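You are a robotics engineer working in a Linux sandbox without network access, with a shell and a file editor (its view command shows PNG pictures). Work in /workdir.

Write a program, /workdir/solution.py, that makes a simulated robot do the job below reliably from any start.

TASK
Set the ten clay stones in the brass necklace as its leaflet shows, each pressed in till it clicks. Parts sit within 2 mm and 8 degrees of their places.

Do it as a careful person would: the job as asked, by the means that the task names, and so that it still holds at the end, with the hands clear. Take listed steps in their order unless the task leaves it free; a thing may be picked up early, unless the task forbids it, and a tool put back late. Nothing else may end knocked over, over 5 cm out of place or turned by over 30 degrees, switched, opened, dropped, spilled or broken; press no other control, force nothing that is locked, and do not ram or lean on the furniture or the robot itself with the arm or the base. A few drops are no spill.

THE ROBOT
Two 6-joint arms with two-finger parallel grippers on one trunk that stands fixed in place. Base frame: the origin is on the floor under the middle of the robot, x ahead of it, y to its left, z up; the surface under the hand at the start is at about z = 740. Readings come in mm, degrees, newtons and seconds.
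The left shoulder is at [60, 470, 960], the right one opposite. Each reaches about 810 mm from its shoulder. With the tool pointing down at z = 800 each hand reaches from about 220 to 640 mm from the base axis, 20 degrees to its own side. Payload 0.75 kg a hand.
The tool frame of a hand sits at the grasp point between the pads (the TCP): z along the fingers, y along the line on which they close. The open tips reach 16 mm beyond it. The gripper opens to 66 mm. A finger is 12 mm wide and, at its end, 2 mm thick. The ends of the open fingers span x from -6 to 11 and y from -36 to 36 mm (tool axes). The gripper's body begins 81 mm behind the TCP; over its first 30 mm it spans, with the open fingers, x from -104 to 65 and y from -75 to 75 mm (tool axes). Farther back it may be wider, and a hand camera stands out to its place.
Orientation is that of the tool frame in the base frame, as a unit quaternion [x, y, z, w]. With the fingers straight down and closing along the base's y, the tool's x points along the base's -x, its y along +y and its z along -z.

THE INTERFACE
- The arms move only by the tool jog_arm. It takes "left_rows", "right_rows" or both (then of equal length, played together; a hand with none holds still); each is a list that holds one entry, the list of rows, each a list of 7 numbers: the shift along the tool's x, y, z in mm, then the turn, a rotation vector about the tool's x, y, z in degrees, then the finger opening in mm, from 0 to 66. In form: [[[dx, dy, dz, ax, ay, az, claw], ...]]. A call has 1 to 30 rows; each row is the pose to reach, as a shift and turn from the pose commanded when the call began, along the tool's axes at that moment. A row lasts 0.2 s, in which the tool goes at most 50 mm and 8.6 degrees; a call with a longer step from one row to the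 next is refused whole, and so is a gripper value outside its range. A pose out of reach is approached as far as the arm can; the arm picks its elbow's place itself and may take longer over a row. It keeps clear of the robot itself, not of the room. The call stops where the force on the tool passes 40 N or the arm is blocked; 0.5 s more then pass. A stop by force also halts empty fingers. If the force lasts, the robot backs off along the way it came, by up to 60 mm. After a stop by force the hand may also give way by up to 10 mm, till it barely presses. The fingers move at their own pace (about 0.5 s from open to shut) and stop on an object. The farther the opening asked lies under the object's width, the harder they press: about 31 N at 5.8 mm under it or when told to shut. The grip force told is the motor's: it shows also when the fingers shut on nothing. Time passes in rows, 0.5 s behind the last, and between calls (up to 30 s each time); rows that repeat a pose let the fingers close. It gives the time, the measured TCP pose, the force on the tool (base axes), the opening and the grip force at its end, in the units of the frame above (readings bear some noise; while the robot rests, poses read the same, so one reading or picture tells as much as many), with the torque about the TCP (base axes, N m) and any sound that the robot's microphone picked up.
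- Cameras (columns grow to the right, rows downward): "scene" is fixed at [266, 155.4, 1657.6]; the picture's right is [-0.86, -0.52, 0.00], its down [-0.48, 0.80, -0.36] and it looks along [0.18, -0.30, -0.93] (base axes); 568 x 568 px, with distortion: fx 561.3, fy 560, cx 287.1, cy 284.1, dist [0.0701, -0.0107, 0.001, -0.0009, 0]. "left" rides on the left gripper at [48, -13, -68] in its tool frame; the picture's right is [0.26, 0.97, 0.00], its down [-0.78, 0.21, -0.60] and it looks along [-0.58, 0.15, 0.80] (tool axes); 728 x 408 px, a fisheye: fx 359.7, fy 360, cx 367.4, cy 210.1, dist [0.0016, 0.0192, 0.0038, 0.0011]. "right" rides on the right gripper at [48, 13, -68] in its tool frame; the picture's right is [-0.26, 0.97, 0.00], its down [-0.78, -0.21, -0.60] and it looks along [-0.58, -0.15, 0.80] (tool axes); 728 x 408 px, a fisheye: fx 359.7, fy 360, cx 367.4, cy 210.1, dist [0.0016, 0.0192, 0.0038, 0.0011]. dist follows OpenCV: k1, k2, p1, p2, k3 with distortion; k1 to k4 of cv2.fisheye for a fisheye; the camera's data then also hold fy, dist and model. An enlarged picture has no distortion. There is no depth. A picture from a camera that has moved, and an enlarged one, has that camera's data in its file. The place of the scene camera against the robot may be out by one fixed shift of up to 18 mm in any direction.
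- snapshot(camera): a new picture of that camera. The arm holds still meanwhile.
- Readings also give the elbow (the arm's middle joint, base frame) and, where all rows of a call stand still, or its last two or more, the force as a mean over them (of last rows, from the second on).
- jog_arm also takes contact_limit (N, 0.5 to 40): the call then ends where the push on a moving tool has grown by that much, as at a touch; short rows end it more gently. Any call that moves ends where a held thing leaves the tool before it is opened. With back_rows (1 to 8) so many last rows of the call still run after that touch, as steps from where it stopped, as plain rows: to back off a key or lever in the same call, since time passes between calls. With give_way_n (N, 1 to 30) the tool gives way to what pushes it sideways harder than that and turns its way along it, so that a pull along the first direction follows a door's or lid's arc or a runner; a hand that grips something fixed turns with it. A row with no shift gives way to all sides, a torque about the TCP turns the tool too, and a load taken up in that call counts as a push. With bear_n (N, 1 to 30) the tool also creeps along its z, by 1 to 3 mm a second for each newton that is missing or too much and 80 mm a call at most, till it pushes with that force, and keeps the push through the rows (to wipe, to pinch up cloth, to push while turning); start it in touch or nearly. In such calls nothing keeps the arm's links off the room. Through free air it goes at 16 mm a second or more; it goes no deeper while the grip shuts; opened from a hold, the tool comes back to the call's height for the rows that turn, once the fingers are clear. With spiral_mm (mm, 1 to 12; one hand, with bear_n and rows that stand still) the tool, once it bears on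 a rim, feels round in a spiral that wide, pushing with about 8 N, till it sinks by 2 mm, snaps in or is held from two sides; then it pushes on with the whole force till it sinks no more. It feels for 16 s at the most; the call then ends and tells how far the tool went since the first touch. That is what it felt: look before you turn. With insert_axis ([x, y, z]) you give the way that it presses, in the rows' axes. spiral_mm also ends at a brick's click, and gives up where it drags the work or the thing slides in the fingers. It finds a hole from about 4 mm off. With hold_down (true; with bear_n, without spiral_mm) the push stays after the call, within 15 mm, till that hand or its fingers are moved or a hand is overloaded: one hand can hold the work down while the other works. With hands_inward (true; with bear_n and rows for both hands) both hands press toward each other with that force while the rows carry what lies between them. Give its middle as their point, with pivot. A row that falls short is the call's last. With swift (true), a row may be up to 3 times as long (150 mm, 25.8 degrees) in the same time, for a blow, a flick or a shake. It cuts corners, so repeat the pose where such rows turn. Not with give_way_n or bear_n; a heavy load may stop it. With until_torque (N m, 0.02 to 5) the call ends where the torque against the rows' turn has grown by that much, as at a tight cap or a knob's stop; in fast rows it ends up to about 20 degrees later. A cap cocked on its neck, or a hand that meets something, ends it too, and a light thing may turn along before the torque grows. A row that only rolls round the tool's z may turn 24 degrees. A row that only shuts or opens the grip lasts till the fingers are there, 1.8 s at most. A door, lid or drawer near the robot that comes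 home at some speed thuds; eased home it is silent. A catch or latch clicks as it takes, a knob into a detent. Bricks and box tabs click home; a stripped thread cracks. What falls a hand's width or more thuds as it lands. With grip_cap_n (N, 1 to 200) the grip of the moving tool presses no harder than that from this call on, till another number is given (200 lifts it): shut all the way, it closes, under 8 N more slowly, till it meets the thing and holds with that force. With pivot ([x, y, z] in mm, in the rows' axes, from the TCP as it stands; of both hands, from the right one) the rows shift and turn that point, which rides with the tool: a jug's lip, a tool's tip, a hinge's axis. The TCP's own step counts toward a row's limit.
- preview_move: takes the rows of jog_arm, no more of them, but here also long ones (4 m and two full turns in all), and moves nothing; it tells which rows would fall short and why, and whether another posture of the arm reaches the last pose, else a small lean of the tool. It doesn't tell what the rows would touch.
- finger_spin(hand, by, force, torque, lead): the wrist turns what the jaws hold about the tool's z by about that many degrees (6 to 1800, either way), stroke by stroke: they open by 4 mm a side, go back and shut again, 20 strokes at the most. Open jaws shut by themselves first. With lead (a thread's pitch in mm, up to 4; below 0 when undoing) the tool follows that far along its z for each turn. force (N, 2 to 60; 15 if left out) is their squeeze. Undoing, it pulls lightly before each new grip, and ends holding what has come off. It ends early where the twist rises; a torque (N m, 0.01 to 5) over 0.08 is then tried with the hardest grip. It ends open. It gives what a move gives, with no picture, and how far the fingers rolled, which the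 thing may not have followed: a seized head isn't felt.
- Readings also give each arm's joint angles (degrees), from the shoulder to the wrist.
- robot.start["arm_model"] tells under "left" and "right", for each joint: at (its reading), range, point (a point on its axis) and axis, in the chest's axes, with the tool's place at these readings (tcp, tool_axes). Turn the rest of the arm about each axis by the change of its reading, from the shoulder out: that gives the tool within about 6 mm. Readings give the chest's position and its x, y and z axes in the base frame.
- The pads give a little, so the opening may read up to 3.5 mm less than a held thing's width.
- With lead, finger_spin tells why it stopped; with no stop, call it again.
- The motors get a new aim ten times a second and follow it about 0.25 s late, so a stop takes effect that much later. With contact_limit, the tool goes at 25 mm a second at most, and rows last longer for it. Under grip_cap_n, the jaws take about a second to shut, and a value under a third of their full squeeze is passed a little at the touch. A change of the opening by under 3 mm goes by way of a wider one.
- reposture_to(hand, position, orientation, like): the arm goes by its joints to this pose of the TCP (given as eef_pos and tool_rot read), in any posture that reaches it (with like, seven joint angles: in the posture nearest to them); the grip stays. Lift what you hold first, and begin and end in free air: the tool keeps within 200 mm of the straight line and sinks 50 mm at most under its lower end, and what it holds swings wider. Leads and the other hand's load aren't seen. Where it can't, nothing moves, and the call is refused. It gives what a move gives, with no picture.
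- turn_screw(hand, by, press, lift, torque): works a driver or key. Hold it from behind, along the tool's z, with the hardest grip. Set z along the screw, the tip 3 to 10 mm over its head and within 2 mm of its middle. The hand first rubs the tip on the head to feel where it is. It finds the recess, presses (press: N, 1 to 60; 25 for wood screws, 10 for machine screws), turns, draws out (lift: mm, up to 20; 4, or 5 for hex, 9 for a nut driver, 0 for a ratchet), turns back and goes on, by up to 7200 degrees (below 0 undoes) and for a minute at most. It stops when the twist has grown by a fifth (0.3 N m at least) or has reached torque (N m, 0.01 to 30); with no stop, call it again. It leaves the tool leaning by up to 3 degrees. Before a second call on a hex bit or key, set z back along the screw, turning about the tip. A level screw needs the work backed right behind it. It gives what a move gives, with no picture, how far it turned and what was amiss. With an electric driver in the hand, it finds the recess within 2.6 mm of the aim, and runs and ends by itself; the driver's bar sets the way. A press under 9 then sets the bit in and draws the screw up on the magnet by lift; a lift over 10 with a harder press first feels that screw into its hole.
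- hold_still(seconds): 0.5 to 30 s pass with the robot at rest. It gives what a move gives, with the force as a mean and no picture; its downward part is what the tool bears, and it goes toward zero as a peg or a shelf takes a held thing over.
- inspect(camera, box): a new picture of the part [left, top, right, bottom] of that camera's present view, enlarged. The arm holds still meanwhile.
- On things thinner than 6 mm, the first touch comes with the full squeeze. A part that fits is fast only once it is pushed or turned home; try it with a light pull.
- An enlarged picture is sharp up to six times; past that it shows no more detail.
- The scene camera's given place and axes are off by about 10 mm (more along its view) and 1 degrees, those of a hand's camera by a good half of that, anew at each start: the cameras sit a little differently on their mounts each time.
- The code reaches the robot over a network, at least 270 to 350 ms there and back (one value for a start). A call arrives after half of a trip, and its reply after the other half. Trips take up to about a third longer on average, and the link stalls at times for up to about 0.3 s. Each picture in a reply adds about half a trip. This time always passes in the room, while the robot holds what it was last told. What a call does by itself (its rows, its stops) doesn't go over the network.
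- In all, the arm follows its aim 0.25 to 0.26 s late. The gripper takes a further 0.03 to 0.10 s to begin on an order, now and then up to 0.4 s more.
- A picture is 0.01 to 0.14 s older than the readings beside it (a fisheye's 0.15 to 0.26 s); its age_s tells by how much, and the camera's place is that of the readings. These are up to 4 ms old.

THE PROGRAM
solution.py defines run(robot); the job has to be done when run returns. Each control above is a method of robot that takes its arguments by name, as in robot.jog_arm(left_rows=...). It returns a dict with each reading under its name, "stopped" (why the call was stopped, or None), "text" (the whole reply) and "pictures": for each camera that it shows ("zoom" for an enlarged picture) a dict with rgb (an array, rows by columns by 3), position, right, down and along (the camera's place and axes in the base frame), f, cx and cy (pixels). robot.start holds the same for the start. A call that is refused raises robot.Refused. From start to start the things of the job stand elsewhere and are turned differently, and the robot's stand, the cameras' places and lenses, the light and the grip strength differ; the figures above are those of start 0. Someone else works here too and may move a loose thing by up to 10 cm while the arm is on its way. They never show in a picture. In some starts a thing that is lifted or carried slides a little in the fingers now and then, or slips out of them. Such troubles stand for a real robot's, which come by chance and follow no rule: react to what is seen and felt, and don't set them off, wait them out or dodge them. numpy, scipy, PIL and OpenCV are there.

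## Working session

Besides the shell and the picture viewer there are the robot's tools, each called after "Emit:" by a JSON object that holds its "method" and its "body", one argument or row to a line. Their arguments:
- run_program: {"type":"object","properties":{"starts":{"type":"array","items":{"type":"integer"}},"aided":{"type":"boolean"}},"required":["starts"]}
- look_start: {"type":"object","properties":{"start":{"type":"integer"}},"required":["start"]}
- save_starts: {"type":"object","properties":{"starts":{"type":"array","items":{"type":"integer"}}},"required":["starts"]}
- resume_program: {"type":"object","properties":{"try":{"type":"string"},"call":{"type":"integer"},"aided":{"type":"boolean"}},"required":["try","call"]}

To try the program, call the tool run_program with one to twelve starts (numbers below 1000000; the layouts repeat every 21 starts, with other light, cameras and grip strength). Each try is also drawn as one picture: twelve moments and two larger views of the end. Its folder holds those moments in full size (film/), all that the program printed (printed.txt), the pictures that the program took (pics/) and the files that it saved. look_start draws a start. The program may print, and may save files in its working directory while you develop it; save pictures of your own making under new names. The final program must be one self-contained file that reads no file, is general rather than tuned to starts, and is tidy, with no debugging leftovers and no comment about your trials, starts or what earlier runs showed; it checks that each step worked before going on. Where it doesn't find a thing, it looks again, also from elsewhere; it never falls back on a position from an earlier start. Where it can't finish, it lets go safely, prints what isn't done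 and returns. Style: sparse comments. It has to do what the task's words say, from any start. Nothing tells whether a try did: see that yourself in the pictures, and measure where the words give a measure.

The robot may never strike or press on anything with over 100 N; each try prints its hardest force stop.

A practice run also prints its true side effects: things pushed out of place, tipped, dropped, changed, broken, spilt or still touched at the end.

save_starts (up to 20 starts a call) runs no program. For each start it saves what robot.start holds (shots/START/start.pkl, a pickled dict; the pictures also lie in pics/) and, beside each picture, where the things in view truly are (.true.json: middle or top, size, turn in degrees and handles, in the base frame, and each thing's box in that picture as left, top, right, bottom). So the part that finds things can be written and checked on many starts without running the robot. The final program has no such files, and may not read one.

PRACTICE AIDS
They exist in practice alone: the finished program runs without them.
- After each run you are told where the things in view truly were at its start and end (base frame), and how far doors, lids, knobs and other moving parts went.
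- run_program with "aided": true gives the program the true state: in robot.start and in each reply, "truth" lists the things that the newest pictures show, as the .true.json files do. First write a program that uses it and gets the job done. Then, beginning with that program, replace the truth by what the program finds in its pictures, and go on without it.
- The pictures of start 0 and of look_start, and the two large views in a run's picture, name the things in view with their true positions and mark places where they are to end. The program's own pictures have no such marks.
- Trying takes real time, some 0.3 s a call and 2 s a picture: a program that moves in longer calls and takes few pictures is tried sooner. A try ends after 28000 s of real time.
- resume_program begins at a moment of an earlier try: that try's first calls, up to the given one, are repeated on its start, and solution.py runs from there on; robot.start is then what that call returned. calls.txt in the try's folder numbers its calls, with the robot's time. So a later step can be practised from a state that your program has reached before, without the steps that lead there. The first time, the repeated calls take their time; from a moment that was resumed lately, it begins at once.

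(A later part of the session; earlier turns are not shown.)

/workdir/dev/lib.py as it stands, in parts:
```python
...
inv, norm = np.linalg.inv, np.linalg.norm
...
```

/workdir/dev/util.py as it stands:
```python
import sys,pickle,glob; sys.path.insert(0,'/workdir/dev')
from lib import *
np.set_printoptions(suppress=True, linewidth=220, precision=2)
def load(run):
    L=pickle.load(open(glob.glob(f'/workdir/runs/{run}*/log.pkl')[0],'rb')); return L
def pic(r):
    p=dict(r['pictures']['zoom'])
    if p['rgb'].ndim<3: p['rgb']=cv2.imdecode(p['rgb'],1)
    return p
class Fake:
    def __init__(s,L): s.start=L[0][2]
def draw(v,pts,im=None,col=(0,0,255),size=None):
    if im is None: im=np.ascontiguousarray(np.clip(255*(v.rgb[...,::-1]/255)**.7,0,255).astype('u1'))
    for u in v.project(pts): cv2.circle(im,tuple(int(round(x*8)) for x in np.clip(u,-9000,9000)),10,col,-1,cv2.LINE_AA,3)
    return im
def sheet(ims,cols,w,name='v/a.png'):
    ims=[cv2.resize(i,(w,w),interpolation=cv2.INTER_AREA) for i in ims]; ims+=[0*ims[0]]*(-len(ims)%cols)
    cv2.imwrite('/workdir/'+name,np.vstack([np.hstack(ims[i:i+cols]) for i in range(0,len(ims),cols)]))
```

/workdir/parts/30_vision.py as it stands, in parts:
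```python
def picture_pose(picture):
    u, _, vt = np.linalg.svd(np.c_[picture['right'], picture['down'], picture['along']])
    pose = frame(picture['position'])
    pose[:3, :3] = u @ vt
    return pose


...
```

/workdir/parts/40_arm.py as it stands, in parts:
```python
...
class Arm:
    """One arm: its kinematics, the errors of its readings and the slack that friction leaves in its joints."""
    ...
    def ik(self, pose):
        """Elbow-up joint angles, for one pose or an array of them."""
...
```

View /workdir/start0/pics/000_scene.png

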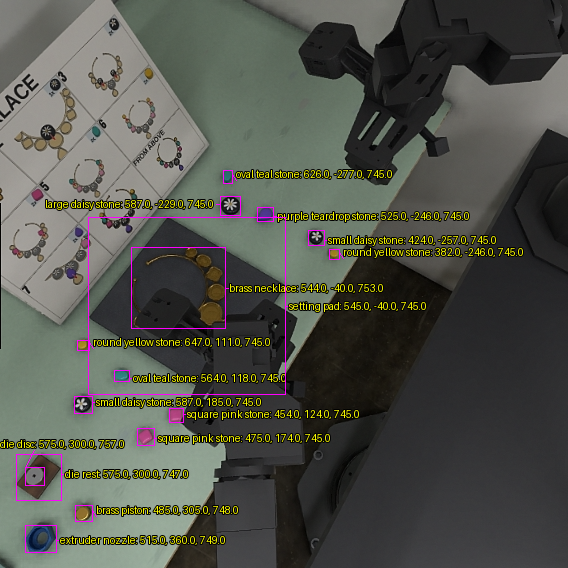

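```bash
cd /workdir && ls runs runs/010* | head -40; cat runs/010*/printed.txt | cut -c1-260; cat dev/t18.py dev/t17.py dev/t16.py
```

```text
runs:
002_start1
003_start4
004_start4
005_start1
006_start1
007_start1
008_start16
008_start4
008_start9
009_start4
010_start4

runs/010_start4:
calls.txt
film
film.png
log.pkl
pics
printed.txt
solution.py
True
585 0.9041731066460588 [486.24 -30.85  -0.25]
447 0.9235537190082644 [484.74 -28.11   0.69]
523 0.9867924528301887 [485.05 -27.9    1.11]
stone [ 480.03 -287.57  740.93   -0.05    0.07   -3.5 ]
hop 0.4486007736154172 45 -4 0
17 pick 176 0.92 [ 480.   -288.01  741.01   -0.05    0.15   -3.4 ] err [-1.77 -1.47  7.3 ] [ 0.02 -0.16  0.13]
19 pick 177 0.92 [ 480.03 -288.17  741.11   -0.05    0.19   -3.41] err [-1.39 -0.51 -0.12] [ 0.25 -0.35  0.01]
21 pick 178 0.93 [ 479.92 -288.22  741.09   -0.03    0.23   -3.42] err [-0.76 -0.64 -0.91] [ 0.13 -0.55 -0.01]
width 32.3 33.2 []
held 173 0.9010416666666666 [-0.45 -0.52  0.4   0.11  0.06  0.13] 32.3 [ -4.9    0.01 -19.52  -1.34   4.62 -44.86]
27 rel [-1.65 -2.08  9.36 -1.13  0.71 -0.35] neck 221 0.9 [-0.21 -0.58  0.28 -0.04 -0.19 -0.02] stone 177 [-0.04 -0.05 -0.03 -0.35  0.24 -0.15] F [-6.5, -6.3, 1.8] []
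29 rel [-0.94 -0.05  7.79 -0.94  0.66 -0.06] neck 226 0.91 [-0.   -0.29 -0.11 -0.03 -0.1  -0.01] stone 176 [-0.02 -0.02  0.03 -0.06 -0.01 -0.  ] F [-11.2, -12.9, 2.1] []
31 rel [-0.06  0.41  4.32 -0.79  0.43 -0.01] neck 193 0.81 [-0.24 -0.24  0.13 -0.03 -0.08 -0.03] stone 176 [ 0.    0.   -0.    0.02  0.    0.  ] F [0.4, 0.3, 1.7] []
33 rel [-0.05 -0.7   3.3  -1.23  0.18 -0.03] neck 183 0.79 [-0.05 -0.35  0.17 -0.03 -0.07 -0.04] stone 175 [ 0.01  0.   -0.02 -0.02 -0.02 -0.  ] F [3.7, 4.5, 1.0] []
CALL before descent 33
35 rel [-0.47 -0.18  2.95 -1.13  0.25 -0.08] neck 185 0.78 [ 0.01 -0.22  0.12 -0.01 -0.06 -0.03] stone 177 [ 0.01 -0.   -0.01 -0.02  0.   -0.  ] F [-1.9, -3.0, 4.0] []
37 rel [ 0.41  0.39  2.53 -0.75 -0.13 -0.04] neck 192 0.81 [ 0.36 -0.08  0.05 -0.05 -0.08 -0.21] stone 177 [ 0.04  0.03 -0.1   0.06 -0.19 -0.04] F [4.5, 5.9, 8.7] []
lead [-0.03  2.92  1.52  0.29  0.1   0.01]
F 4 39 rel [ 0.44  0.44  2.5  -0.68 -0.09  0.15] neck 197 0.82 [ 0.41 -0.04  0.24 -0.03 -0.06 -0.12] stone 175 [ 0.03  0.02 -0.04  0.04  0.04 -0.01] F [-9.6, -11.6, 9.0] ['heard: pop']
F 8 41 rel [ 0.24  0.26  2.45 -0.66 -0.01 -0.09] neck 188 0.79 [ 0.49  0.05  0.03 -0.   -0.06 -0.12] stone 177 [-0.03 -0.02  0.02 -0.1   0.15  0.03] F [-2.1, -3.2, 14.9] ['heard: pop']
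F 13 43 rel [ 0.16  0.19  2.42 -0.66  0.02 -0.22] neck 186 0.79 [ 0.64 -0.13  0.28 -0.05 -0.09 -0.17] stone 177 [-0.01 -0.01  0.02 -0.    0.01  0.  ] F [-3.8, -4.7, 16.2] []
F 19 45 rel [ 0.09  0.15  2.35 -0.58  0.22 -0.22] neck 186 0.79 [ 0.58  0.08 -0.02 -0.01 -0.06 -0.14] stone 178 [-0.02 -0.01  0.02 -0.03  0.02 -0.  ] F [-3.1, -4.6, 21.4] []
F 26 47 rel [-0.02  0.01  2.28 -0.66  0.44 -0.52] neck 180 0.78 [ 0.81 -0.28  0.29  0.01 -0.07 -0.15] stone 176 [-0.   -0.01 -0.   -0.03 -0.01 -0.  ] F [-9.2, -10.6, 27.6] []
49 rel [ 0.28  0.27  2.36 -0.54  0.56 -0.26] neck 187 0.81 [ 0.64  0.78  0.38 -0.17 -0.16  0.13] stone 177 [ 0.01  0.02 -0.01  0.13 -0.08  0.03] F [-13.6, -15.8, 4.7] ['heard: snap']
51 rel [ 0.21  0.12  1.81 -0.09  0.42 -0.32] neck 224 0.82 [ 0.75  0.92  0.13 -0.02 -0.06  0.25] stone 177 [-0.57 -0.42  1.54  0.7  -0.09  0.01] F [-6.6, -8.4, 0.8] []
after [ 0.85  0.97  0.09 -0.01 -0.02  0.32] [-0.12 -0.06  2.26 -0.38  0.62 -0.27]
stone [ 369.96 -240.25  740.26   -0.08   -0.01   39.35]
hop 0.4876982046843332 0 0 0
57 pick 80 1.0 [ 369.89 -240.38  741.18   -0.14   -0.08   39.16] err [-0.44 -0.69  8.41] [ 0.06 -0.1   0.12]
59 pick 72 0.9 [ 369.68 -240.26  741.06   -0.14   -0.12   39.3 ] err [-0.27 -0.35 -0.91] [ 0.09 -0.22  0.06]
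61 pick 74 0.92 [ 369.67 -240.28  740.98   -0.15   -0.17   39.15] err [-0.49 -0.34 -1.14] [ 0.08 -0.2   0.2 ]
width 17.9 33.0 []
held 44 1.0 [-0.92  0.01 -0.36  0.62  0.02  0.71] 17.9 [ -4.04   0.   -19.81   0.49   0.12   0.51]
67 rel [-3.75 -2.22 10.45 -0.2   1.04 -0.24] neck 143 0.94 [ 0.5   0.87 -0.04  0.01  0.07  0.24] stone 44 [-0.12  0.02  0.02  0.12  0.48  0.04] F [2.0, 1.2, 3.0] []
69 rel [-0.32  0.34  5.85  0.54  0.52  0.48] neck 170 0.98 [-0.47 -0.2   0.28 -0.02  0.02 -0.26] stone 44 [-0.    0.03  0.02  0.24  0.03  0.06] F [-0.7, -0.9, 1.9] []
71 rel [-0.06 -0.22  5.51  0.41  0.47  0.23] neck 164 0.98 [-0.27 -0.05  0.06 -0.02  0.02 -0.24] stone 44 [-0.01  0.01  0.01  0.19  0.12  0.15] F [-12.5, -11.7, 2.0] []
CALL before descent 71
73 rel [-0.12 -0.4   3.49  0.74  1.43  0.36] neck 164 0.96 [ 0.06 -0.12  0.07 -0.03  0.03 -0.22] stone 39 [ 0.32 -0.03 -0.43  0.42  0.86  0.15] F [-1.3, 0.4, 3.0] []
75 rel [ 0.33 -0.37  2.71 -0.92  1.75 -0.51] neck 164 0.98 [-0.17 -0.12  0.18 -0.04  0.04 -0.24] stone 38 [ 0.4  -0.12 -0.58 -0.6   1.3  -0.25] F [-6.3, -6.1, 3.9] []
lead [-0.03  2.82  1.43  0.39 -0.04  0.01]
F 4 77 rel [ 0.83 -0.42  1.16 -1.    4.19 -0.75] neck 166 0.98 [-0.19 -0.3  -0.14 -0.03  0.03 -0.36] stone 40 [ 0.47 -0.44 -0.69 -0.08  2.45 -0.26] F [0.4, -1.7, 8.9] ['heard: snap']
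F 8 79 rel [ 0.69 -0.41  1.29 -1.29  5.26 -0.74] neck 165 0.97 [-0.09 -0.37 -0.14 -0.03  0.03 -0.37] stone 39 [-0.15  0.02  0.13 -0.29  1.07 -0.01] F [1.8, 1.1, 13.4] []
F 13 81 rel [ 0.54 -0.39  1.44 -1.54  6.15 -0.96] neck 165 0.98 [-0.07 -0.42 -0.21 -0.02  0.05 -0.37] stone 39 [-0.17  0.04  0.19 -0.19  0.85 -0.22] F [0.6, 0.0, 16.7] []
F 19 83 rel [ 0.51 -0.41  1.48 -1.5   6.41 -0.9 ] neck 165 0.98 [ 0.28 -0.47 -0.11 -0.01  0.05 -0.39] stone 40 [-0.1   0.01  0.59 -0.02  0.3   0.15] F [11.4, 9.6, 24.6] []
F 26 85 rel [ 0.38 -0.37  1.64 -1.32  6.76 -1.03] neck 163 0.96 [ 0.28 -0.53 -0.09 -0.    0.06 -0.4 ] stone 39 [-0.15  0.05  0.28  0.14  0.35 -0.1 ] F [-1.6, -2.5, 29.7] []
87 rel [ 0.24 -0.19  2.19 -0.88  6.44 -0.6 ] neck 166 0.98 [-0.26 -0.22  0.13 -0.04  0.04 -0.33] stone 39 [-0.36  0.15  0.38  0.5  -0.5   0.02] F [-6.4, -4.4, 5.1] ['heard: pop']
89 rel [ 0.57 -0.39  1.39 -1.25  6.31 -1.1 ] neck 202 0.96 [-0.34 -0.15  0.22 -0.03  0.02 -0.29] stone 67 [-0.11  0.03 -0.68 -0.37 -0.09 -0.46] F [-2.7, -3.2, 3.0] []
after [-0.39  0.2  -0.28  0.02  0.03 -0.16] None
stone [ 337.36 -185.3   739.75    0.     -0.02   90.23]
hop 1.0320749127048148 0 4 180
95 pick 73 0.91 [ 336.52 -185.2   740.52    0.03    0.02   90.31] err [-0.69 -0.3   5.71] [-0.24  0.11 -0.1 ]
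97 pick 69 0.86 [ 336.66 -185.28  740.78    0.      0.02   90.17] err [-1.31 -0.96 -1.44] [-0.45  0.28  0.11]
99 pick 67 0.84 [ 336.73 -185.04  740.62   -0.      0.02   90.15] err [-0.03  0.37 -0.63] [-0.4   0.21  0.16]
width 14.4 32.8 []
held 35 0.9459459459459459 [ 0.02 -0.09 -0.24  0.03  0.32  0.79] 14.4 [ -2.39  -0.18 -20.5   -0.2   -4.06   0.62]
105 rel [ 0.1   2.26  9.93  0.96 -0.68 -0.38] neck 77 0.94 [-1.63  0.5  -0.33 -0.03 -0.04 -0.23] stone 37 [-0.04  0.03  0.27  0.35 -0.23 -0.79] F [-1.1, -0.5, 3.3] []
107 rel [ 1.36  1.09  6.67  0.57 -1.11  0.16] neck 81 0.99 [-0.24  0.2  -0.3  -0.03 -0.03 -0.21] stone 37 [ 0.    0.07  0.04 -0.04 -0.12  0.17] F [0.4, 0.5, 2.4] []
109 rel [-0.3  -0.57  5.77 -0.02 -1.05  0.7 ] neck 75 0.88 [-0.3   0.03 -0.37 -0.01  0.01 -0.58] stone 37 [ 0.    0.    0.03 -0.2  -0.11  0.41] F [-2.5, -1.7, 1.7] []
111 rel [ 0.55  0.41  5.57  0.34 -1.61  0.24] neck 74 0.88 [-0.79 -0.23 -0.18 -0.03 -0.02 -0.89] stone 37 [ 0.03  0.01 -0.02  0.07 -0.11 -0.1 ] F [-11.9, -11.0, 1.2] []
CALL before descent 111
113 rel [ 0.37  0.19  4.82  0.06 -1.56  0.5 ] neck 71 0.85 [-0.09 -0.3  -0.18 -0.02 -0.02 -0.85] stone 37 [ 0.02 -0.   -0.01 -0.25 -0.03  0.3 ] F [-3.8, -2.7, 3.1] []
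115 rel [ 0.39 -0.12  2.4   0.05 -1.58  0.21] neck 36 0.43 [ 0.42 -0.36  0.42 -0.01 -0.05 -1.  ] stone None None F [-14.6, -11.1, 5.5] ['heard: snap']
lead [-0.02  2.89  1.5   0.63  0.09 -0.  ]
F 4 117 rel [-0.01  0.18  2.92 -0.09 -1.32 -0.1 ] neck 69 0.83 [ 0.15 -0.17 -0.1  -0.02 -0.   -0.8 ] stone None None F [-3.0, -2.2, 11.2] []
F 8 119 rel [ 0.01  0.18  2.89 -0.15 -1.51 -0.21] neck 70 0.84 [-0.02 -0.16 -0.1  -0.02  0.   -0.8 ] stone None None F [-10.9, -10.6, 13.2] []
F 13 121 rel [ 0.01  0.17  2.87 -0.13 -1.48 -0.2 ] neck 69 0.83 [ 0.11 -0.2  -0.19 -0.01  0.02 -0.8 ] stone None None F [-5.0, -5.6, 19.1] []
F 19 123 rel [ 0.04  0.05  1.92 -0.33 -1.38 -0.48] neck 67 0.8 [ 0.17 -0.29 -0.11 -0.    0.04 -0.82] stone None None F [3.1, 0.2, 22.2] []
F 26 125 rel [ 0.06  0.06  1.83 -0.35 -1.4  -0.46] neck 66 0.79 [ 0.23 -0.41 -0.19  0.01  0.03 -0.87] stone None None F [16.9, 12.6, 30.4] []
127 rel [-0.21 -0.13  1.98 -0.45 -1.27 -0.88] neck 69 0.86 [-0.06  0.05  0.02 -0.01  0.01 -0.82] stone None None F [-3.7, -2.7, 9.0] ['heard: pop']
129 rel [-0.72 -0.53  0.37 -0.64 -1.13 -0.86] neck 90 0.87 [-0.28 -0.03 -0.07 -0.02 -0.04 -0.8 ] stone None None F [3.9, 3.3, 2.5] []
after [-0.63  0.05  0.15  0.04 -0.01 -0.41] [ 1.67 -0.67 -0.14  1.39 -0.01  1.57]
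from util import *
L=load(sys.argv[1]); i=0; prev={}
for n,k,r in L:
    if n in('jog_arm','inspect'):
        i+=1; h=[l for l in r['text'].split('\n') if 'heard' in l]
        if h: print(i,n,h,[x for x in r if 'hear' in x or 'sound' in x])
    if n=='inspect' and i<6: print(r.keys(),repr(r['text']))
i=0
for n,k,r in L:
    if n in('jog_arm','inspect'): i+=1
    if n=='note' and k=='follow':
        side,start,path,aim,q,head,slack=r
        last=path[-1]-(path[-2] if len(path)>1 else start)
        print(i,side[0],len(path),' '.join(f'{l:+5.2f}/{e:+5.2f}/{a:+5.2f}{"+" if h else "-"}|' for l,e,a,h in zip(last,q-path[-1],aim-q,head)))
from util import *
import json,time
ALL=json.load(open('all.json')); L=load('009'); arms=[Arm(Fake(L),s) for s in('left','right')]
KN={'large':LARGE,'small':SMALL,'squar':PINK,'oval ':TEAL,'round':YELLOW,'purpl':PURPLE}
for i,T in ALL.items():
    N=level(*[t for t in T if t['name']=='setting pad'][0]['centre'][:2],PAD); st=[(KN[t['name'][:5]],level(*t['centre'][:2],TABLE,t['yaw']+90)) for t in T if 'stone' in t['name']]
    for a in arms: a.fence=N[0,3]+132
    out=[]; t=time.time(); placed=[]
    for idx,(k,x,y) in enumerate(SETTINGS):
        c=[s for s in st if s[0] is k]
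        if not c: continue
        s=max(c,key=lambda s:s[1][1,3]); st=[z for z in st if z is not s]; pose=s[1]
        ob=np.vstack([apply(p,lift(kk.outline[::10],0))[:,:2] for kk,p in st+placed]+[np.zeros((0,2))])
        pad=apply(N,lift(resample(np.array([(122,110),(-122,110),(-122,-110),(122,-110.)]),np.array([(122,110),(-122,110),(-122,-110),(122,-110.)]),200),0))[:,:2]
        goal=Stop(arms,k,N@seat(idx),ob,idx); rests=[Stop(arms,k,N@level(*p,0),np.vstack([ob,apply(N,RIMS[0])[:,:2]])) for p in((-88,66),(-88,-66),(30,0))]; o=''
        for n in range(4):
            h=plan(arms,k,Stop(arms,k,pose,np.vstack([ob,pad]) if n==0 else ob),goal,rests); o+=f'{h.arm.side[0]}{h.pitch}'+(f'({h.cost:.0f})' if n==0 else '')
            if h.stop is goal: break
            pose=h.stop.pose@level(0,0,0,h.turn); o+='>'
        out.append(k.name[0]+':'+o); placed.append((k,N@seat(idx)))
    print(i,N[:2,3],round(time.time()-t,1),' '.join(out))
from util import *
import time
L=load('008_start16' if len(sys.argv)<2 else sys.argv[1]); arms=[Arm(Fake(L),s) for s in('left','right')]; nk=Necklace(arms); A={a.side:a for a in arms}
E={}; V=[]
for n,k,r in L:
    if n=='jog_arm':
        for a in arms: a.take(r)
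    if n=='inspect':
        a=A[k['camera']]; p=pic(r); v=View(p,a)
        if k['box'][0]==170:
            E.setdefault(a.side,[]).append(finger_edges(v))
            if len(E[a.side])==3:
                f=max([Fit(E[a.side][::2],inv(frame(s)@a.given_mount),spread(6,6,6,.7,.7,.7),(50,35,22,14,8,4,2,2)) for s in ((4, 0, 0), (-4, 0, 0), (12, 0, 0), (4, 8, 0), (4, -8, 0))],key=lambda f:f.matched)
                a.mount=inv(f.pose); a.gain*=TABLE_COLOUR/np.median(E[a.side][0].view.rgb[:220,120:600],axis=(0,1)); print(a.gain)
        else:
            f=nk.measure(v,search=not a.errors.any())
            if f: nk.learn(v,f)
            V.append(v)
ims=[]
for v in V:
    t=time.time(); g=Ground(v,nk.place[:2],360,746); out=[]
    for k in KINDS:
        for p in g.stones(k,lambda p:TABLE): out.append(f'{k.name[:5]} {p[0,3]:.0f} {p[1,3]:.0f} {p[2,3]:.1f} {wrap(yaw_of(p)-90,k.period):.0f}')
    print(v.arm.side,round(time.time()-t,2),'|'.join(out))
    im=(g.rgb*g.clear[...,None])[...,::-1].clip(0,255).astype('u1').copy(); im[g.table,1]=220; ims.append(im[::-1,::-1])
sheet(ims[6:12]+ims[18:24],4,450)
import json
print([(t['name'][:7],t['centre'][:2],t['yaw']) for t in L[0][2]['truth'] if 'stone' in t['name']])
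```

```bash
cd /workdir/dev && python3 - <<'E'
from util import *
L=load('010')
print(L[0][2].keys())
print(L[0][2].get('truth',[None])[:3])
i=0
for n,k,r in L:
    if n in('jog_arm','inspect'):
        i+=1
        if i in (36,37,38,39,40): print(i,n,repr(r['text']), r.get('heard'), r.get('time_s'))
E
python3 t18.py 010 | head -70; head -50 ../runs/010*/calls.txt | cut -c1-150
```

```text
dict_keys(['stopped', 'text', 'time_s', 'left_eef_pos', 'left_tool_rot', 'left_wrist_force', 'left_wrist_torque', 'left_gripper_width', 'left_grip_force', 'left_joint angles', 'left_elbow', 'right_eef_pos', 'right_tool_rot', 'right_wrist_force', 'right_wrist_torque', 'right_gripper_width', 'right_grip_force', 'right_joint angles', 'right_elbow', 'chest position', 'chest axes', 'pictures', 'arm_model'])
[None]
36 jog_arm "time_s: 55.4\nleft_eef_pos: [296.6, 400.7, 930.1]\nleft_tool_rot: [0.173, 0.985, -0.01, 0.003]\nleft_wrist_force: [-0.9, -0.1, 0.1]\nleft_wrist_torque: [0.03, -0.02, -0.02]\nleft_gripper_width: 65.9\nleft_grip_force: 0.1\nleft_joint angles: [15.4, -15.5, 0.0, 132.3, 1.3, 62.8, -5.1]\nleft_elbow: [39.2, 477.8, 1264.2]\nright_eef_pos: [453.0, -34.2, 769.8]\nright_tool_rot: [-0.393, 0.917, -0.022, 0.056]\nright_wrist_force: [4.5, 5.9, 8.7]\nright_wrist_torque: [-0.22, 0.41, -0.03]\nright_gripper_width: 32.3\nright_grip_force: 33.5\nright_joint angles: [49.7, 58.6, 0.0, 50.4, -5.7, 66.6, 5.3]\nright_elbow: [247.3, -252.0, 1068.3]\nright joints allow a turn about the tool's z of: [170.0, -180.0]\nchest position: [-0.2, -0.1, 959.9]\nchest axes: [[1.0, 0.0, 0.0002], [0.0, 1.0, 0.0001], [-0.0002, -0.0001, 1.0]]" None 55.4
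37 inspect '1.82 times; it has an f, cx and cy of its own' None None
38 jog_arm "time_s: 57.4\nleft_eef_pos: [296.6, 400.7, 930.1]\nleft_tool_rot: [0.173, 0.985, -0.01, 0.003]\nleft_wrist_force: [-0.4, 0.3, 0.4]\nleft_wrist_torque: [-0.03, 0.01, 0.0]\nleft_gripper_width: 65.9\nleft_grip_force: 0.1\nleft_joint angles: [15.4, -15.5, 0.0, 132.3, 1.3, 62.8, -5.1]\nleft_elbow: [39.2, 477.8, 1264.2]\nright_eef_pos: [453.0, -34.2, 769.8]\nright_tool_rot: [-0.395, 0.917, -0.022, 0.056]\nright_wrist_force: [-9.6, -11.6, 9.0]\nright_wrist_torque: [0.11, 0.06, 0.0]\nright_gripper_width: 32.3\nright_grip_force: 33.3\nright_joint angles: [49.7, 58.6, 0.0, 50.4, -5.6, 66.6, 5.1]\nright_elbow: [247.3, -252.0, 1068.3]\nright joints allow a turn about the tool's z of: [170.0, -180.0]\nchest position: [-0.1, 0.0, 959.9]\nchest axes: [[1.0, 0.0, 0.0001], [0.0, 1.0, 0.0], [-0.0001, 0.0, 1.0]]\nheard: pop" pop 57.4
39 inspect '1.82 times; it has an f, cx and cy of its own' None None
40 jog_arm "time_s: 59.2\nleft_eef_pos: [296.6, 400.7, 930.1]\nleft_tool_rot: [0.173, 0.985, -0.01, 0.003]\nleft_wrist_force: [-0.9, -1.7, 0.7]\nleft_wrist_torque: [0.01, 0.0, -0.03]\nleft_gripper_width: 65.9\nleft_grip_force: 0.0\nleft_joint angles: [15.4, -15.5, 0.0, 132.3, 1.3, 62.8, -5.1]\nleft_elbow: [39.2, 477.8, 1264.2]\nright_eef_pos: [453.0, -34.4, 769.6]\nright_tool_rot: [-0.393, 0.917, -0.021, 0.056]\nright_wrist_force: [-2.1, -3.2, 14.9]\nright_wrist_torque: [0.36, 0.24, -0.02]\nright_gripper_width: 32.3\nright_grip_force: 33.0\nright_joint angles: [49.7, 58.4, 0.0, 50.8, -5.5, 66.2, 5.2]\nright_elbow: [247.3, -252.0, 1068.3]\nright joints allow a turn about the tool's z of: [170.0, -180.0]\nchest position: [-0.2, 0.0, 959.9]\nchest axes: [[1.0, 0.0, 0.0002], [0.0, 1.0, 0.0], [-0.0002, 0.0, 1.0]]\nheard: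 pop" pop 59.2
dict_keys(['stopped', 'text', '1.40 times; it has an f, cx and cy of its own', 'pictures']) '1.40 times; it has an f, cx and cy of its own'
38 jog_arm ['heard: pop'] ['heard']
40 jog_arm ['heard: pop'] ['heard']
48 jog_arm ['heard: snap'] ['heard']
76 jog_arm ['heard: snap'] ['heard']
86 jog_arm ['heard: pop'] ['heard']
114 jog_arm ['heard: snap'] ['heard']
126 jog_arm ['heard: pop'] ['heard']
1 l 18 +0.00/+0.78/-0.65+| +1.29/-1.43/+1.43+| +1.77/+0.46/-0.06+| -0.00/-1.18/+1.03-| -3.06/-0.04/-0.12-| -0.00/+1.34/-1.18+|
2 r 8 +0.00/+0.10/+0.03+| +1.55/-0.41/+0.41+| +1.17/-0.31/+0.71+| -0.00/-0.28/+0.44+| -2.72/+0.31/-0.47-| +0.00/+0.39/-0.23+|
7 r 12 +0.00/-0.05/+0.10+| +0.84/+0.24/+0.09+| +1.56/-0.08/+0.73+| +0.00/-0.23/+0.62+| -2.40/+0.31/-0.72-| -0.00/-0.17/-0.21-|
9 r 11 -0.00/-0.04/+0.13+| +0.95/-0.20/+0.34+| +1.02/+0.97/-0.26+| -0.12/-0.23/+0.36-| -1.95/-0.60/-0.06-| +0.30/+0.03/-0.08+|
12 r 24 -0.00/+0.11/-0.24-| +0.76/+0.51/-0.21+| +1.28/-0.97/+0.91+| +0.04/+0.22/+0.48+| -2.03/+0.69/-0.87-| -0.16/+0.14/-0.41-|
14 r 13 -0.01/-0.08/-0.13-| +1.63/-0.17/+0.06+| +0.38/-0.26/+0.97+| -0.01/+0.17/+0.04-| -2.01/-0.09/-0.64-| +0.01/-0.38/+0.22+|
16 r 4 -0.01/-0.16/+0.28+| +1.73/-0.47/+0.50+| +0.12/+0.90/+0.02+| +0.04/-0.06/+0.50+| -1.85/-0.60/-0.05-| -0.07/-0.35/+0.17-|
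18 r 1 +0.00/+0.02/+0.26+| +0.95/-0.06/+0.46+| +0.00/+0.09/-0.07+| +0.28/-0.01/+0.50+| -1.48/+0.15/-0.32-| -0.08/-0.01/+0.12-|
20 r 1 +0.00/+0.07/+0.19+| +0.00/+0.15/+0.31+| +0.00/-0.10/+0.03+| -0.03/-0.32/+0.43-| -0.34/+0.30/-0.59-| +0.03/+0.29/+0.05+|
22 r 1 +0.00/+0.02/+0.17+| +0.00/+0.04/+0.27+| +0.00/-0.03/+0.06+| +0.13/+0.38/+0.29+| -0.20/+0.17/-0.71-| -0.09/-0.26/+0.17-|
24 r 1 +0.01/-0.03/+0.11+| -3.14/-0.22/-1.68-| -0.16/+0.21/-0.75-| -0.11/+0.18/-0.02-| +3.30/-0.45/+0.26+| +0.16/-0.05/+0.36+|
26 r 12 -0.01/+0.07/+0.19+| +1.90/+0.66/-0.09+| +0.83/+0.20/-0.12+| -0.02/-0.33/+0.36-| -2.73/-0.02/-0.39-| +0.05/+0.41/-0.06+|
28 r 1 +0.00/+0.01/+0.18+| +0.00/+0.43/-0.52+| +0.00/-0.54/+0.42+| +0.05/+0.13/+0.35+| -0.71/+0.60/-0.99-| -0.31/-0.10/-0.07-|
30 r 1 +0.00/+0.04/+0.14+| +0.13/+0.21/-0.17+| +0.00/+0.06/+0.36+| -0.19/-0.01/+0.20-| -0.32/-0.39/-0.48-| +0.04/+0.07/+0.03+|
32 r 1 +0.00/+0.07/+0.06+| +0.00/-0.07/-0.10+| +0.00/+0.33/+0.03+| -0.08/-0.32/+0.52-| +0.05/-0.24/+0.16+| +0.06/+0.18/-0.14+|
34 r 1 +0.00/-0.00/+0.07+| +0.00/+0.07/-0.18+| +0.00/-0.08/+0.11+| +0.13/+0.04/+0.61+| -0.17/+0.22/-0.65-| +0.00/-0.07/-0.07+|
36 r 1 +0.00/-0.05/+0.12+| +0.10/-0.15/+0.02+| +0.00/+0.18/-0.07+| -0.05/+0.09/+0.33-| -0.23/-0.31/-0.30-| +0.01/+0.06/-0.14+|
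52 r 1 +0.02/+0.01/+0.06+| -1.98/+1.01/-3.13-| -0.44/-1.48/+0.66-| +0.02/-0.25/+0.51-| +2.42/+0.62/-0.48+| -0.05/-0.00/-0.29-|
54 r 18 -0.02/+0.21/-0.30-| +1.97/-0.84/+0.27+| +0.39/+0.38/+0.46+| -0.03/-0.34/+0.69-| -2.35/-0.34/-0.36-| +0.02/+0.60/-0.70+|
56 r 3 -0.01/-0.06/+0.16+| +2.00/-0.49/+0.59+| +0.12/+0.45/+0.09+| -0.03/+0.03/+0.59-| -2.12/-0.13/-0.30-| +0.03/-0.05/-0.53+|
58 r 1 +0.00/+0.11/+0.05+| +1.24/+0.09/+0.40+| +0.00/+0.07/+0.02+| +0.07/-0.27/+1.07+| -1.38/-0.12/-0.20-| +0.07/+0.00/-0.54+|
60 r 1 +0.00/+0.02/+0.03+| +0.00/+0.04/+0.36+| +0.00/+0.00/+0.02+| +0.06/-0.06/+1.07+| -0.09/+0.04/-0.26-| +0.01/+0.01/-0.57+|
62 r 1 +0.00/+0.01/+0.02+| +0.00/+0.02/+0.35+| -0.34/+0.19/-0.49-| +0.02/+0.06/+1.00+| +0.57/-0.32/+0.27+| +0.17/-0.23/-0.31+|
64 r 1 +0.03/+0.02/+0.13+| -3.58/-0.24/-2.00-| -0.19/-0.32/-0.13-| +0.06/+0.46/+0.60+| +3.77/+0.15/+0.06+| -0.06/-0.50/-0.12-|
66 r 14 -0.02/+0.03/+0.12+| +1.91/+0.41/+0.15+| +0.84/+0.58/-0.29+| -0.01/+0.18/+0.34-| -2.75/-0.34/+0.18-| +0.03/-0.04/+0.01+|
68 r 1 +0.00/-0.00/+0.12+| +0.13/+0.30/-0.07+| +0.00/-0.00/-0.29+| -0.23/+0.24/+0.13-| -1.24/-0.01/+0.12-| -0.13/-0.04/-0.16-|
70 r 1 +0.00/+0.03/+0.09+| +0.00/+0.25/-0.32+| +0.00/-0.40/+0.11+| -0.15/-0.11/+0.29-| +0.00/+0.41/-0.29-| +0.52/+0.03/-0.01+|
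72 r 1 +0.00/+0.03/+0.06+| +0.15/-0.05/+0.04+| +0.00/+0.10/+0.01+| +0.01/-0.10/+0.38-| -0.19/+0.07/+0.05-| +0.24/-0.17/+0.17+|
74 r 1 +0.57/-0.01/+0.13+| +0.16/-0.03/+0.05+| +0.00/-0.12/+0.13+| -1.50/-0.03/+0.29-| -0.23/+0.29/-0.23-| +1.38/+0.37/-0.24+|
90 r 1 +0.02/+0.04/+0.09+| -1.99/+0.13/-2.53-| -0.45/-1.48/+0.82-| +0.04/+0.09/+0.45+| +2.44/+0.84/-0.73+| -0.10/-0.37/+0.01-|
92 r 16 -0.02/-0.42/+0.19-| +1.91/-0.40/+0.38+| +0.38/+0.75/+0.25+| -0.03/-0.31/+0.55-| -2.30/-0.62/-0.14-| +0.02/+0.43/-0.33+|
94 r 13 -0.02/+0.14/+0.23+| +1.91/+0.02/+0.28+| +0.11/+0.10/+0.30+| -0.15/-0.06/+0.55-| -2.01/+0.07/-0.33-| +0.20/+0.23/-0.47+|
96 r 1 +0.00/-0.01/+0.25+| +0.80/+0.14/+0.15+| +0.00/+0.14/+0.17+| -0.20/+0.08/+0.46-| -0.98/+0.12/-0.44-| +0.08/-0.16/-0.26+|
98 r 1 +0.00/+0.01/+0.24+| +0.00/+0.11/+0.04+| -0.38/-0.03/-0.13-| -0.08/+0.10/+0.37-| +0.30/-0.12/-0.05+| +0.17/-0.20/-0.09+|
101 r 1 +0.03/+0.03/+0.22+| -3.41/-0.94/-1.43-| -0.17/+0.18/-0.32-| +0.28/-0.06/+0.69+| +3.57/-0.50/+0.42+| -0.37/+0.06/-0.48-|
104 r 22 -0.02/-0.04/+0.07-| +1.90/+0.62/+0.07+| +0.79/+0.27/-0.02+| -0.06/-0.04/+0.47-| -2.68/-0.29/+0.21-| +0.15/-0.22/+0.05+|
106 r 1 +0.00/+0.02/+0.05-| +0.09/+0.34/-0.14+| +0.00/-0.17/+0.14+| +0.45/-0.02/+0.72+| -0.50/+0.32/-0.16-| -0.44/-0.13/-0.22-|
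108 r 1 +0.00/-0.04/+0.09-| +0.00/+0.03/-0.18+| +0.00/+0.15/-0.00+| -0.02/+0.29/+0.46+| -0.47/-0.09/-0.01-| +0.21/+0.04/+0.04+|
110 r 1 +0.00/+0.01/+0.08-| +0.00/+0.14/-0.31+| +0.00/-0.29/+0.28+| -0.08/+0.04/+0.43-| +0.13/+0.71/-0.35+| +0.70/-0.04/+0.08+|
112 r 1 +0.00/+0.02/+0.06-| +0.16/-0.15/+0.07+| +0.00/+0.12/+0.17+| -0.04/+0.04/+0.40-| -0.36/+0.08/-0.49-| +0.28/-0.12/+0.20+|
114 r 1 +0.00/-0.04/+0.09-| +0.29/+0.00/+0.04+| +0.00/-0.18/+0.35+| -0.06/+0.05/+0.36-| -0.41/+0.31/-0.79-| +0.52/-0.20/+0.37+|
130 r 1 +0.01/+0.09/-0.03-| -2.04/+0.41/-2.48-| -0.38/-0.10/-0.35-| +0.04/+0.22/+0.43+| +2.42/-0.47/+0.04+| -0.09/+0.02/-0.09-|
1 4.5 s jog_arm
2 7.2 s jog_arm
3 9.1 s jog_arm
4 9.4 s inspect
5 11.0 s jog_arm
6 11.3 s inspect
7 15.1 s jog_arm
8 15.4 s inspect
9 19.0 s jog_arm
10 19.4 s inspect
11 24.8 s jog_arm
12 26.7 s jog_arm
13 27.1 s inspect
14 31.1 s jog_arm
15 31.4 s inspect
16 33.5 s jog_arm
17 33.9 s inspect
18 35.4 s jog_arm
19 35.7 s inspect
20 37.1 s jog_arm
21 37.5 s inspect
22 39.0 s jog_arm
23 40.3 s jog_arm
24 42.0 s jog_arm
25 42.3 s inspect
26 46.0 s jog_arm
27 46.4 s inspect
28 47.9 s jog_arm
29 48.3 s inspect
30 49.8 s jog_arm
31 50.2 s inspect
32 51.7 s jog_arm
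33 52.1 s inspect
34 53.6 s jog_arm
35 54.0 s inspect
36 55.4 s jog_arm
37 55.9 s inspect
38 57.4 s jog_arm
39 57.7 s inspect
40 59.2 s jog_arm
41 59.6 s inspect
42 61.1 s jog_arm
43 61.5 s inspect
44 63.0 s jog_arm
45 63.4 s inspect
46 65.0 s jog_arm
47 65.4 s inspect
48 67.1 s jog_arm
49 67.4 s inspect
50 69.2 s jog_arm
```

```bash
cd /workdir/dev && cat > t19.py <<'E'
from util import *
L=load(sys.argv[1]); arms=[Arm(Fake(L),s) for s in('left','right')]; A={a.side:a for a in arms}
i=0; last={}; pend=None
for n,k,r in L:
    if n in('jog_arm','inspect'): i+=1
    if n=='note' and k=='follow': pend=(i,r)
    if n=='inspect':
        a=A[k['camera']]; q=a.ik(picture_pose(r['pictures']['zoom'])@inv(a.given_mount))
        if pend and pend[0]==i-1:
            side,start,path,aim,qq,head,slack=pend[1]
            if side in last and last[side][0]==i-2:
                q0,aim0=last[side][1:]
                print(i,len(path),' '.join(f'{l:+5.2f} {d:+5.2f} {e:+5.2f} {x:+5.2f}{"+" if h else "-"}|' for l,d,e,x,h in zip(path[-1]-start,aim-aim0,q-q0,aim-q,head)), np.round(qq-q,2))
            last[side]=(i,q,aim)
E
python3 t19.py 010
```

```text
10 11 +6.02 +6.01 +5.99 +0.14+| +26.88 +26.93 +26.71 +0.30+| -28.91 -28.93 -28.14 -0.15+| -11.83 -12.33 -12.19 +0.41-| +0.05 +0.12 -0.37 -0.15-| +50.04 +50.20 +50.12 -0.04+| [ 0.01 -0.04  0.11  0.05 -0.09  0.04]
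15 13 -17.12 -17.08 -17.20 -0.19-| -15.70 -15.59 -16.12 +0.12+| +40.91 +40.72 +41.15 +0.95+| -4.68 -4.95 -4.50 +0.12-| -22.83 -22.70 -23.37 -0.62-| +50.56 +50.80 +50.15 +0.03+| [-0.07  0.05 -0.02  0.08  0.02 -0.19]
17 4 +1.07 +1.32 +0.88 +0.24+| +1.70 +1.67 +1.31 +0.48+| +3.94 +3.89 +4.74 +0.10+| +1.58 +1.98 +1.64 +0.46+| -8.93 -8.94 -9.41 -0.15-| -11.30 -11.69 -11.84 +0.17-| [-0.04 -0.02  0.09 -0.04 -0.09  0.  ]
19 1 +0.00 +0.00 +0.01 +0.23+| +0.95 +0.86 +0.91 +0.43+| +0.00 +0.00 +0.09 +0.02+| +0.28 +0.26 +0.21 +0.51+| -1.48 -1.60 -1.27 -0.48-| -0.08 -0.15 -0.02 +0.05-| [-0.03 -0.03  0.09  0.01 -0.16 -0.07]
21 1 +0.00 +0.00 +0.03 +0.19+| +0.00 +0.00 +0.10 +0.33+| +0.00 +0.00 +0.02 +0.00+| -0.03 -0.42 -0.27 +0.36-| -0.34 -0.31 -0.25 -0.54-| +0.03 +0.26 +0.24 +0.06+| [ 0.    0.02 -0.03 -0.07  0.05  0.01]
27 12 +26.31 +26.46 +26.36 +0.16+| +23.77 +26.01 +24.39 -0.07+| -46.61 -45.78 -46.36 -0.12+| -3.19 -3.14 -3.46 +0.43-| +23.16 +22.50 +23.10 -0.38-| +23.34 +23.33 +23.53 -0.09+| [-0.03  0.02 -0.01  0.07  0.02 -0.03]
29 1 +0.00 +0.00 +0.01 +0.15+| +0.00 +0.00 +0.56 -0.63+| +0.00 +0.00 -0.72 +0.59+| +0.05 +0.17 +0.20 +0.40+| -0.71 -0.71 -0.05 -1.04-| -0.31 -0.42 -0.35 -0.17-| [-0.02 -0.1   0.17  0.04 -0.05 -0.1 ]
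31 1 +0.00 +0.00 +0.01 +0.14+| +0.13 +0.70 +0.25 -0.18+| +0.00 +0.00 +0.18 +0.42+| -0.19 -0.35 -0.10 +0.15-| -0.32 -0.20 -0.67 -0.56-| +0.04 +0.21 +0.03 +0.01+| [ 0.   -0.01  0.06 -0.05 -0.08 -0.02]
33 1 +0.00 +0.00 +0.08 +0.06+| +0.00 +0.00 +0.02 -0.20+| +0.00 +0.00 +0.15 +0.27+| -0.08 -0.08 -0.51 +0.57-| +0.05 +0.45 +0.00 -0.12+| +0.06 +0.07 +0.28 -0.20+| [-0.01 -0.1   0.24  0.05 -0.28 -0.06]
35 1 +0.00 +0.00 +0.01 +0.04+| +0.00 +0.00 +0.03 -0.23+| +0.00 +0.00 +0.02 +0.25+| +0.13 +0.26 +0.15 +0.68+| -0.17 -0.76 -0.10 -0.77-| +0.00 +0.00 +0.01 -0.21+| [-0.02 -0.05  0.15  0.07 -0.12 -0.14]
37 1 +0.00 +0.00 -0.04 +0.08+| +0.10 +0.15 +0.06 -0.14+| +0.00 +0.00 -0.02 +0.27+| -0.05 -0.24 +0.01 +0.43-| -0.23 -0.19 -0.39 -0.57-| +0.01 +0.00 +0.07 -0.28+| [-0.04 -0.16  0.34  0.09 -0.27 -0.14]
55 18 -14.09 -14.24 -13.90 -0.29-| -34.27 -31.71 -35.23 +0.26+| +64.66 +64.85 +65.30 +0.54+| +0.99 +0.83 +0.63 +0.73-| -26.45 -26.67 -26.93 -0.48-| +2.19 +2.38 +2.73 -0.70+| [ 0.01 -0.02  0.07  0.04 -0.12  0.  ]
57 3 +1.15 +1.55 +1.12 +0.14+| +5.10 +4.93 +4.59 +0.60+| -0.68 -0.60 -0.29 +0.23+| +0.29 +0.22 +0.31 +0.64-| -3.63 -3.69 -3.68 -0.50-| -8.52 -8.40 -8.48 -0.62+| [-0.02  0.01  0.14  0.05 -0.2  -0.09]
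59 1 +0.00 +0.00 +0.07 +0.07+| +1.24 +1.14 +1.36 +0.38+| +0.00 +0.00 +0.06 +0.17+| +0.07 +0.28 -0.10 +1.01+| -1.38 -1.41 -1.54 -0.37-| +0.07 +0.06 +0.09 -0.64+| [ 0.02 -0.02  0.14 -0.06 -0.17 -0.1 ]
61 1 +0.00 +0.00 +0.02 +0.05+| +0.00 +0.00 +0.03 +0.35+| +0.00 +0.00 +0.03 +0.14+| +0.06 +0.00 -0.00 +1.02+| -0.09 -0.11 -0.04 -0.45-| +0.01 +0.00 +0.03 -0.67+| [ 0.02 -0.01  0.12 -0.06 -0.18 -0.1 ]
67 14 +5.39 +5.41 +5.37 +0.14+| +30.70 +33.26 +31.20 +0.08+| -59.30 -58.88 -58.78 -0.11+| -0.67 -0.76 -0.47 +0.32-| +29.26 +29.04 +28.94 +0.02-| +43.99 +44.08 +43.85 -0.01+| [ 0.02 -0.07  0.18 -0.02 -0.16 -0.03]
69 1 +0.00 +0.00 -0.00 +0.14+| +0.13 +0.21 +0.47 -0.18+| +0.00 +0.00 -0.11 +0.00+| -0.23 -0.19 -0.03 +0.15-| -1.24 -1.31 -1.13 -0.16-| -0.13 -0.34 -0.17 -0.19-| [ 0.02 -0.11  0.29  0.01 -0.28 -0.03]
71 1 +0.00 +0.00 +0.08 +0.07+| +0.00 +0.00 +0.10 -0.28+| +0.00 +0.00 -0.09 +0.09+| -0.15 -0.11 -0.37 +0.41-| +0.00 +0.00 +0.09 -0.25-| +0.52 +0.70 +0.59 -0.08+| [-0.02  0.04 -0.02  0.12  0.04 -0.07]
73 1 +0.00 +0.00 -0.01 +0.08+| +0.15 +0.46 +0.21 -0.03+| +0.00 +0.00 -0.11 +0.21+| +0.01 +0.00 +0.01 +0.40-| -0.19 +0.22 +0.04 -0.07-| +0.24 +0.25 +0.02 +0.15+| [ 0.02 -0.07  0.2   0.03 -0.12 -0.02]
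75 1 +0.57 +0.63 +0.58 +0.12+| +0.16 +0.15 +0.00 +0.11+| +0.00 +0.00 +0.04 +0.17+| -1.50 -1.62 -1.53 +0.31-| -0.23 -0.21 -0.00 -0.28-| +1.38 +1.34 +1.71 -0.21+| [-0.    0.05  0.04  0.02 -0.06  0.03]
93 16 +1.70 +1.38 +1.31 +0.18-| -30.57 -28.07 -30.92 +0.35+| +59.91 +60.09 +60.73 +0.35+| +1.76 +1.54 +1.39 +0.56-| -29.37 -29.40 -29.81 -0.28-| -27.92 -27.83 -27.36 -0.36+| [-0.01 -0.03  0.1   0.01 -0.15 -0.03]
95 13 +3.43 +3.61 +3.59 +0.20+| +5.93 +5.85 +5.94 +0.26+| -3.52 -3.37 -3.34 +0.32+| -3.41 -3.47 -3.49 +0.57-| +0.84 +0.71 +0.84 -0.41-| -54.96 -54.87 -54.73 -0.50+| [-0.04 -0.02  0.02  0.02 -0.07 -0.03]
97 1 +0.00 +0.00 -0.02 +0.21+| +0.80 +0.80 +0.98 +0.08+| +0.00 +0.00 -0.01 +0.33+| -0.20 -0.21 -0.09 +0.45-| -0.98 -0.96 -0.70 -0.66-| +0.08 +0.13 +0.01 -0.38+| [-0.03 -0.06  0.16 -0.01 -0.22 -0.11]
99 1 +0.00 +0.00 +0.02 +0.20+| +0.00 +0.00 +0.13 -0.05+| -0.38 -0.70 -0.46 +0.09-| -0.08 -0.06 -0.00 +0.39-| +0.30 +0.57 +0.25 -0.34+| +0.17 +0.14 -0.02 -0.22+| [-0.04 -0.09  0.22  0.02 -0.29 -0.12]
107 1 +0.00 +0.00 -0.03 -0.01-| +0.09 +0.22 +0.32 -0.09+| +0.00 +0.00 +0.03 +0.04+| +0.45 +0.68 +0.51 +0.84+| -0.50 -0.56 -0.33 -0.19-| -0.44 -0.83 -0.55 -0.43-| [-0.06  0.06 -0.1   0.12 -0.03 -0.21]
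109 1 +0.00 +0.00 -0.03 +0.02-| +0.00 +0.00 +0.17 -0.26+| +0.00 +0.00 -0.11 +0.16+| -0.02 +0.00 +0.21 +0.63+| -0.47 -0.41 -0.42 -0.17-| +0.21 +0.51 +0.19 -0.11+| [-0.07 -0.08  0.16  0.17 -0.17 -0.15]
111 1 +0.00 +0.00 +0.03 -0.01-| +0.00 +0.00 -0.06 -0.19+| +0.00 +0.00 +0.10 +0.05+| -0.08 -0.06 +0.00 +0.57-| +0.13 +0.49 +0.53 -0.21+| +0.70 +0.71 +0.73 -0.13+| [-0.08  0.12 -0.23  0.13  0.14 -0.21]
113 1 +0.00 +0.00 -0.02 +0.01-| +0.16 +0.40 +0.13 +0.08+| +0.00 +0.00 -0.10 +0.15+| -0.04 -0.03 -0.04 +0.58-| -0.36 -0.42 -0.09 -0.54-| +0.28 +0.27 +0.06 +0.08+| [-0.05  0.01 -0.01  0.17 -0.05 -0.12]
115 1 +0.00 +0.00 +0.00 +0.01-| +0.29 +0.26 +0.28 +0.06+| +0.00 +0.00 -0.19 +0.34+| -0.06 -0.05 -0.02 +0.55-| -0.41 -0.39 -0.09 -0.85-| +0.52 +0.49 +0.44 +0.13+| [-0.09  0.02 -0.    0.18 -0.06 -0.24]
```

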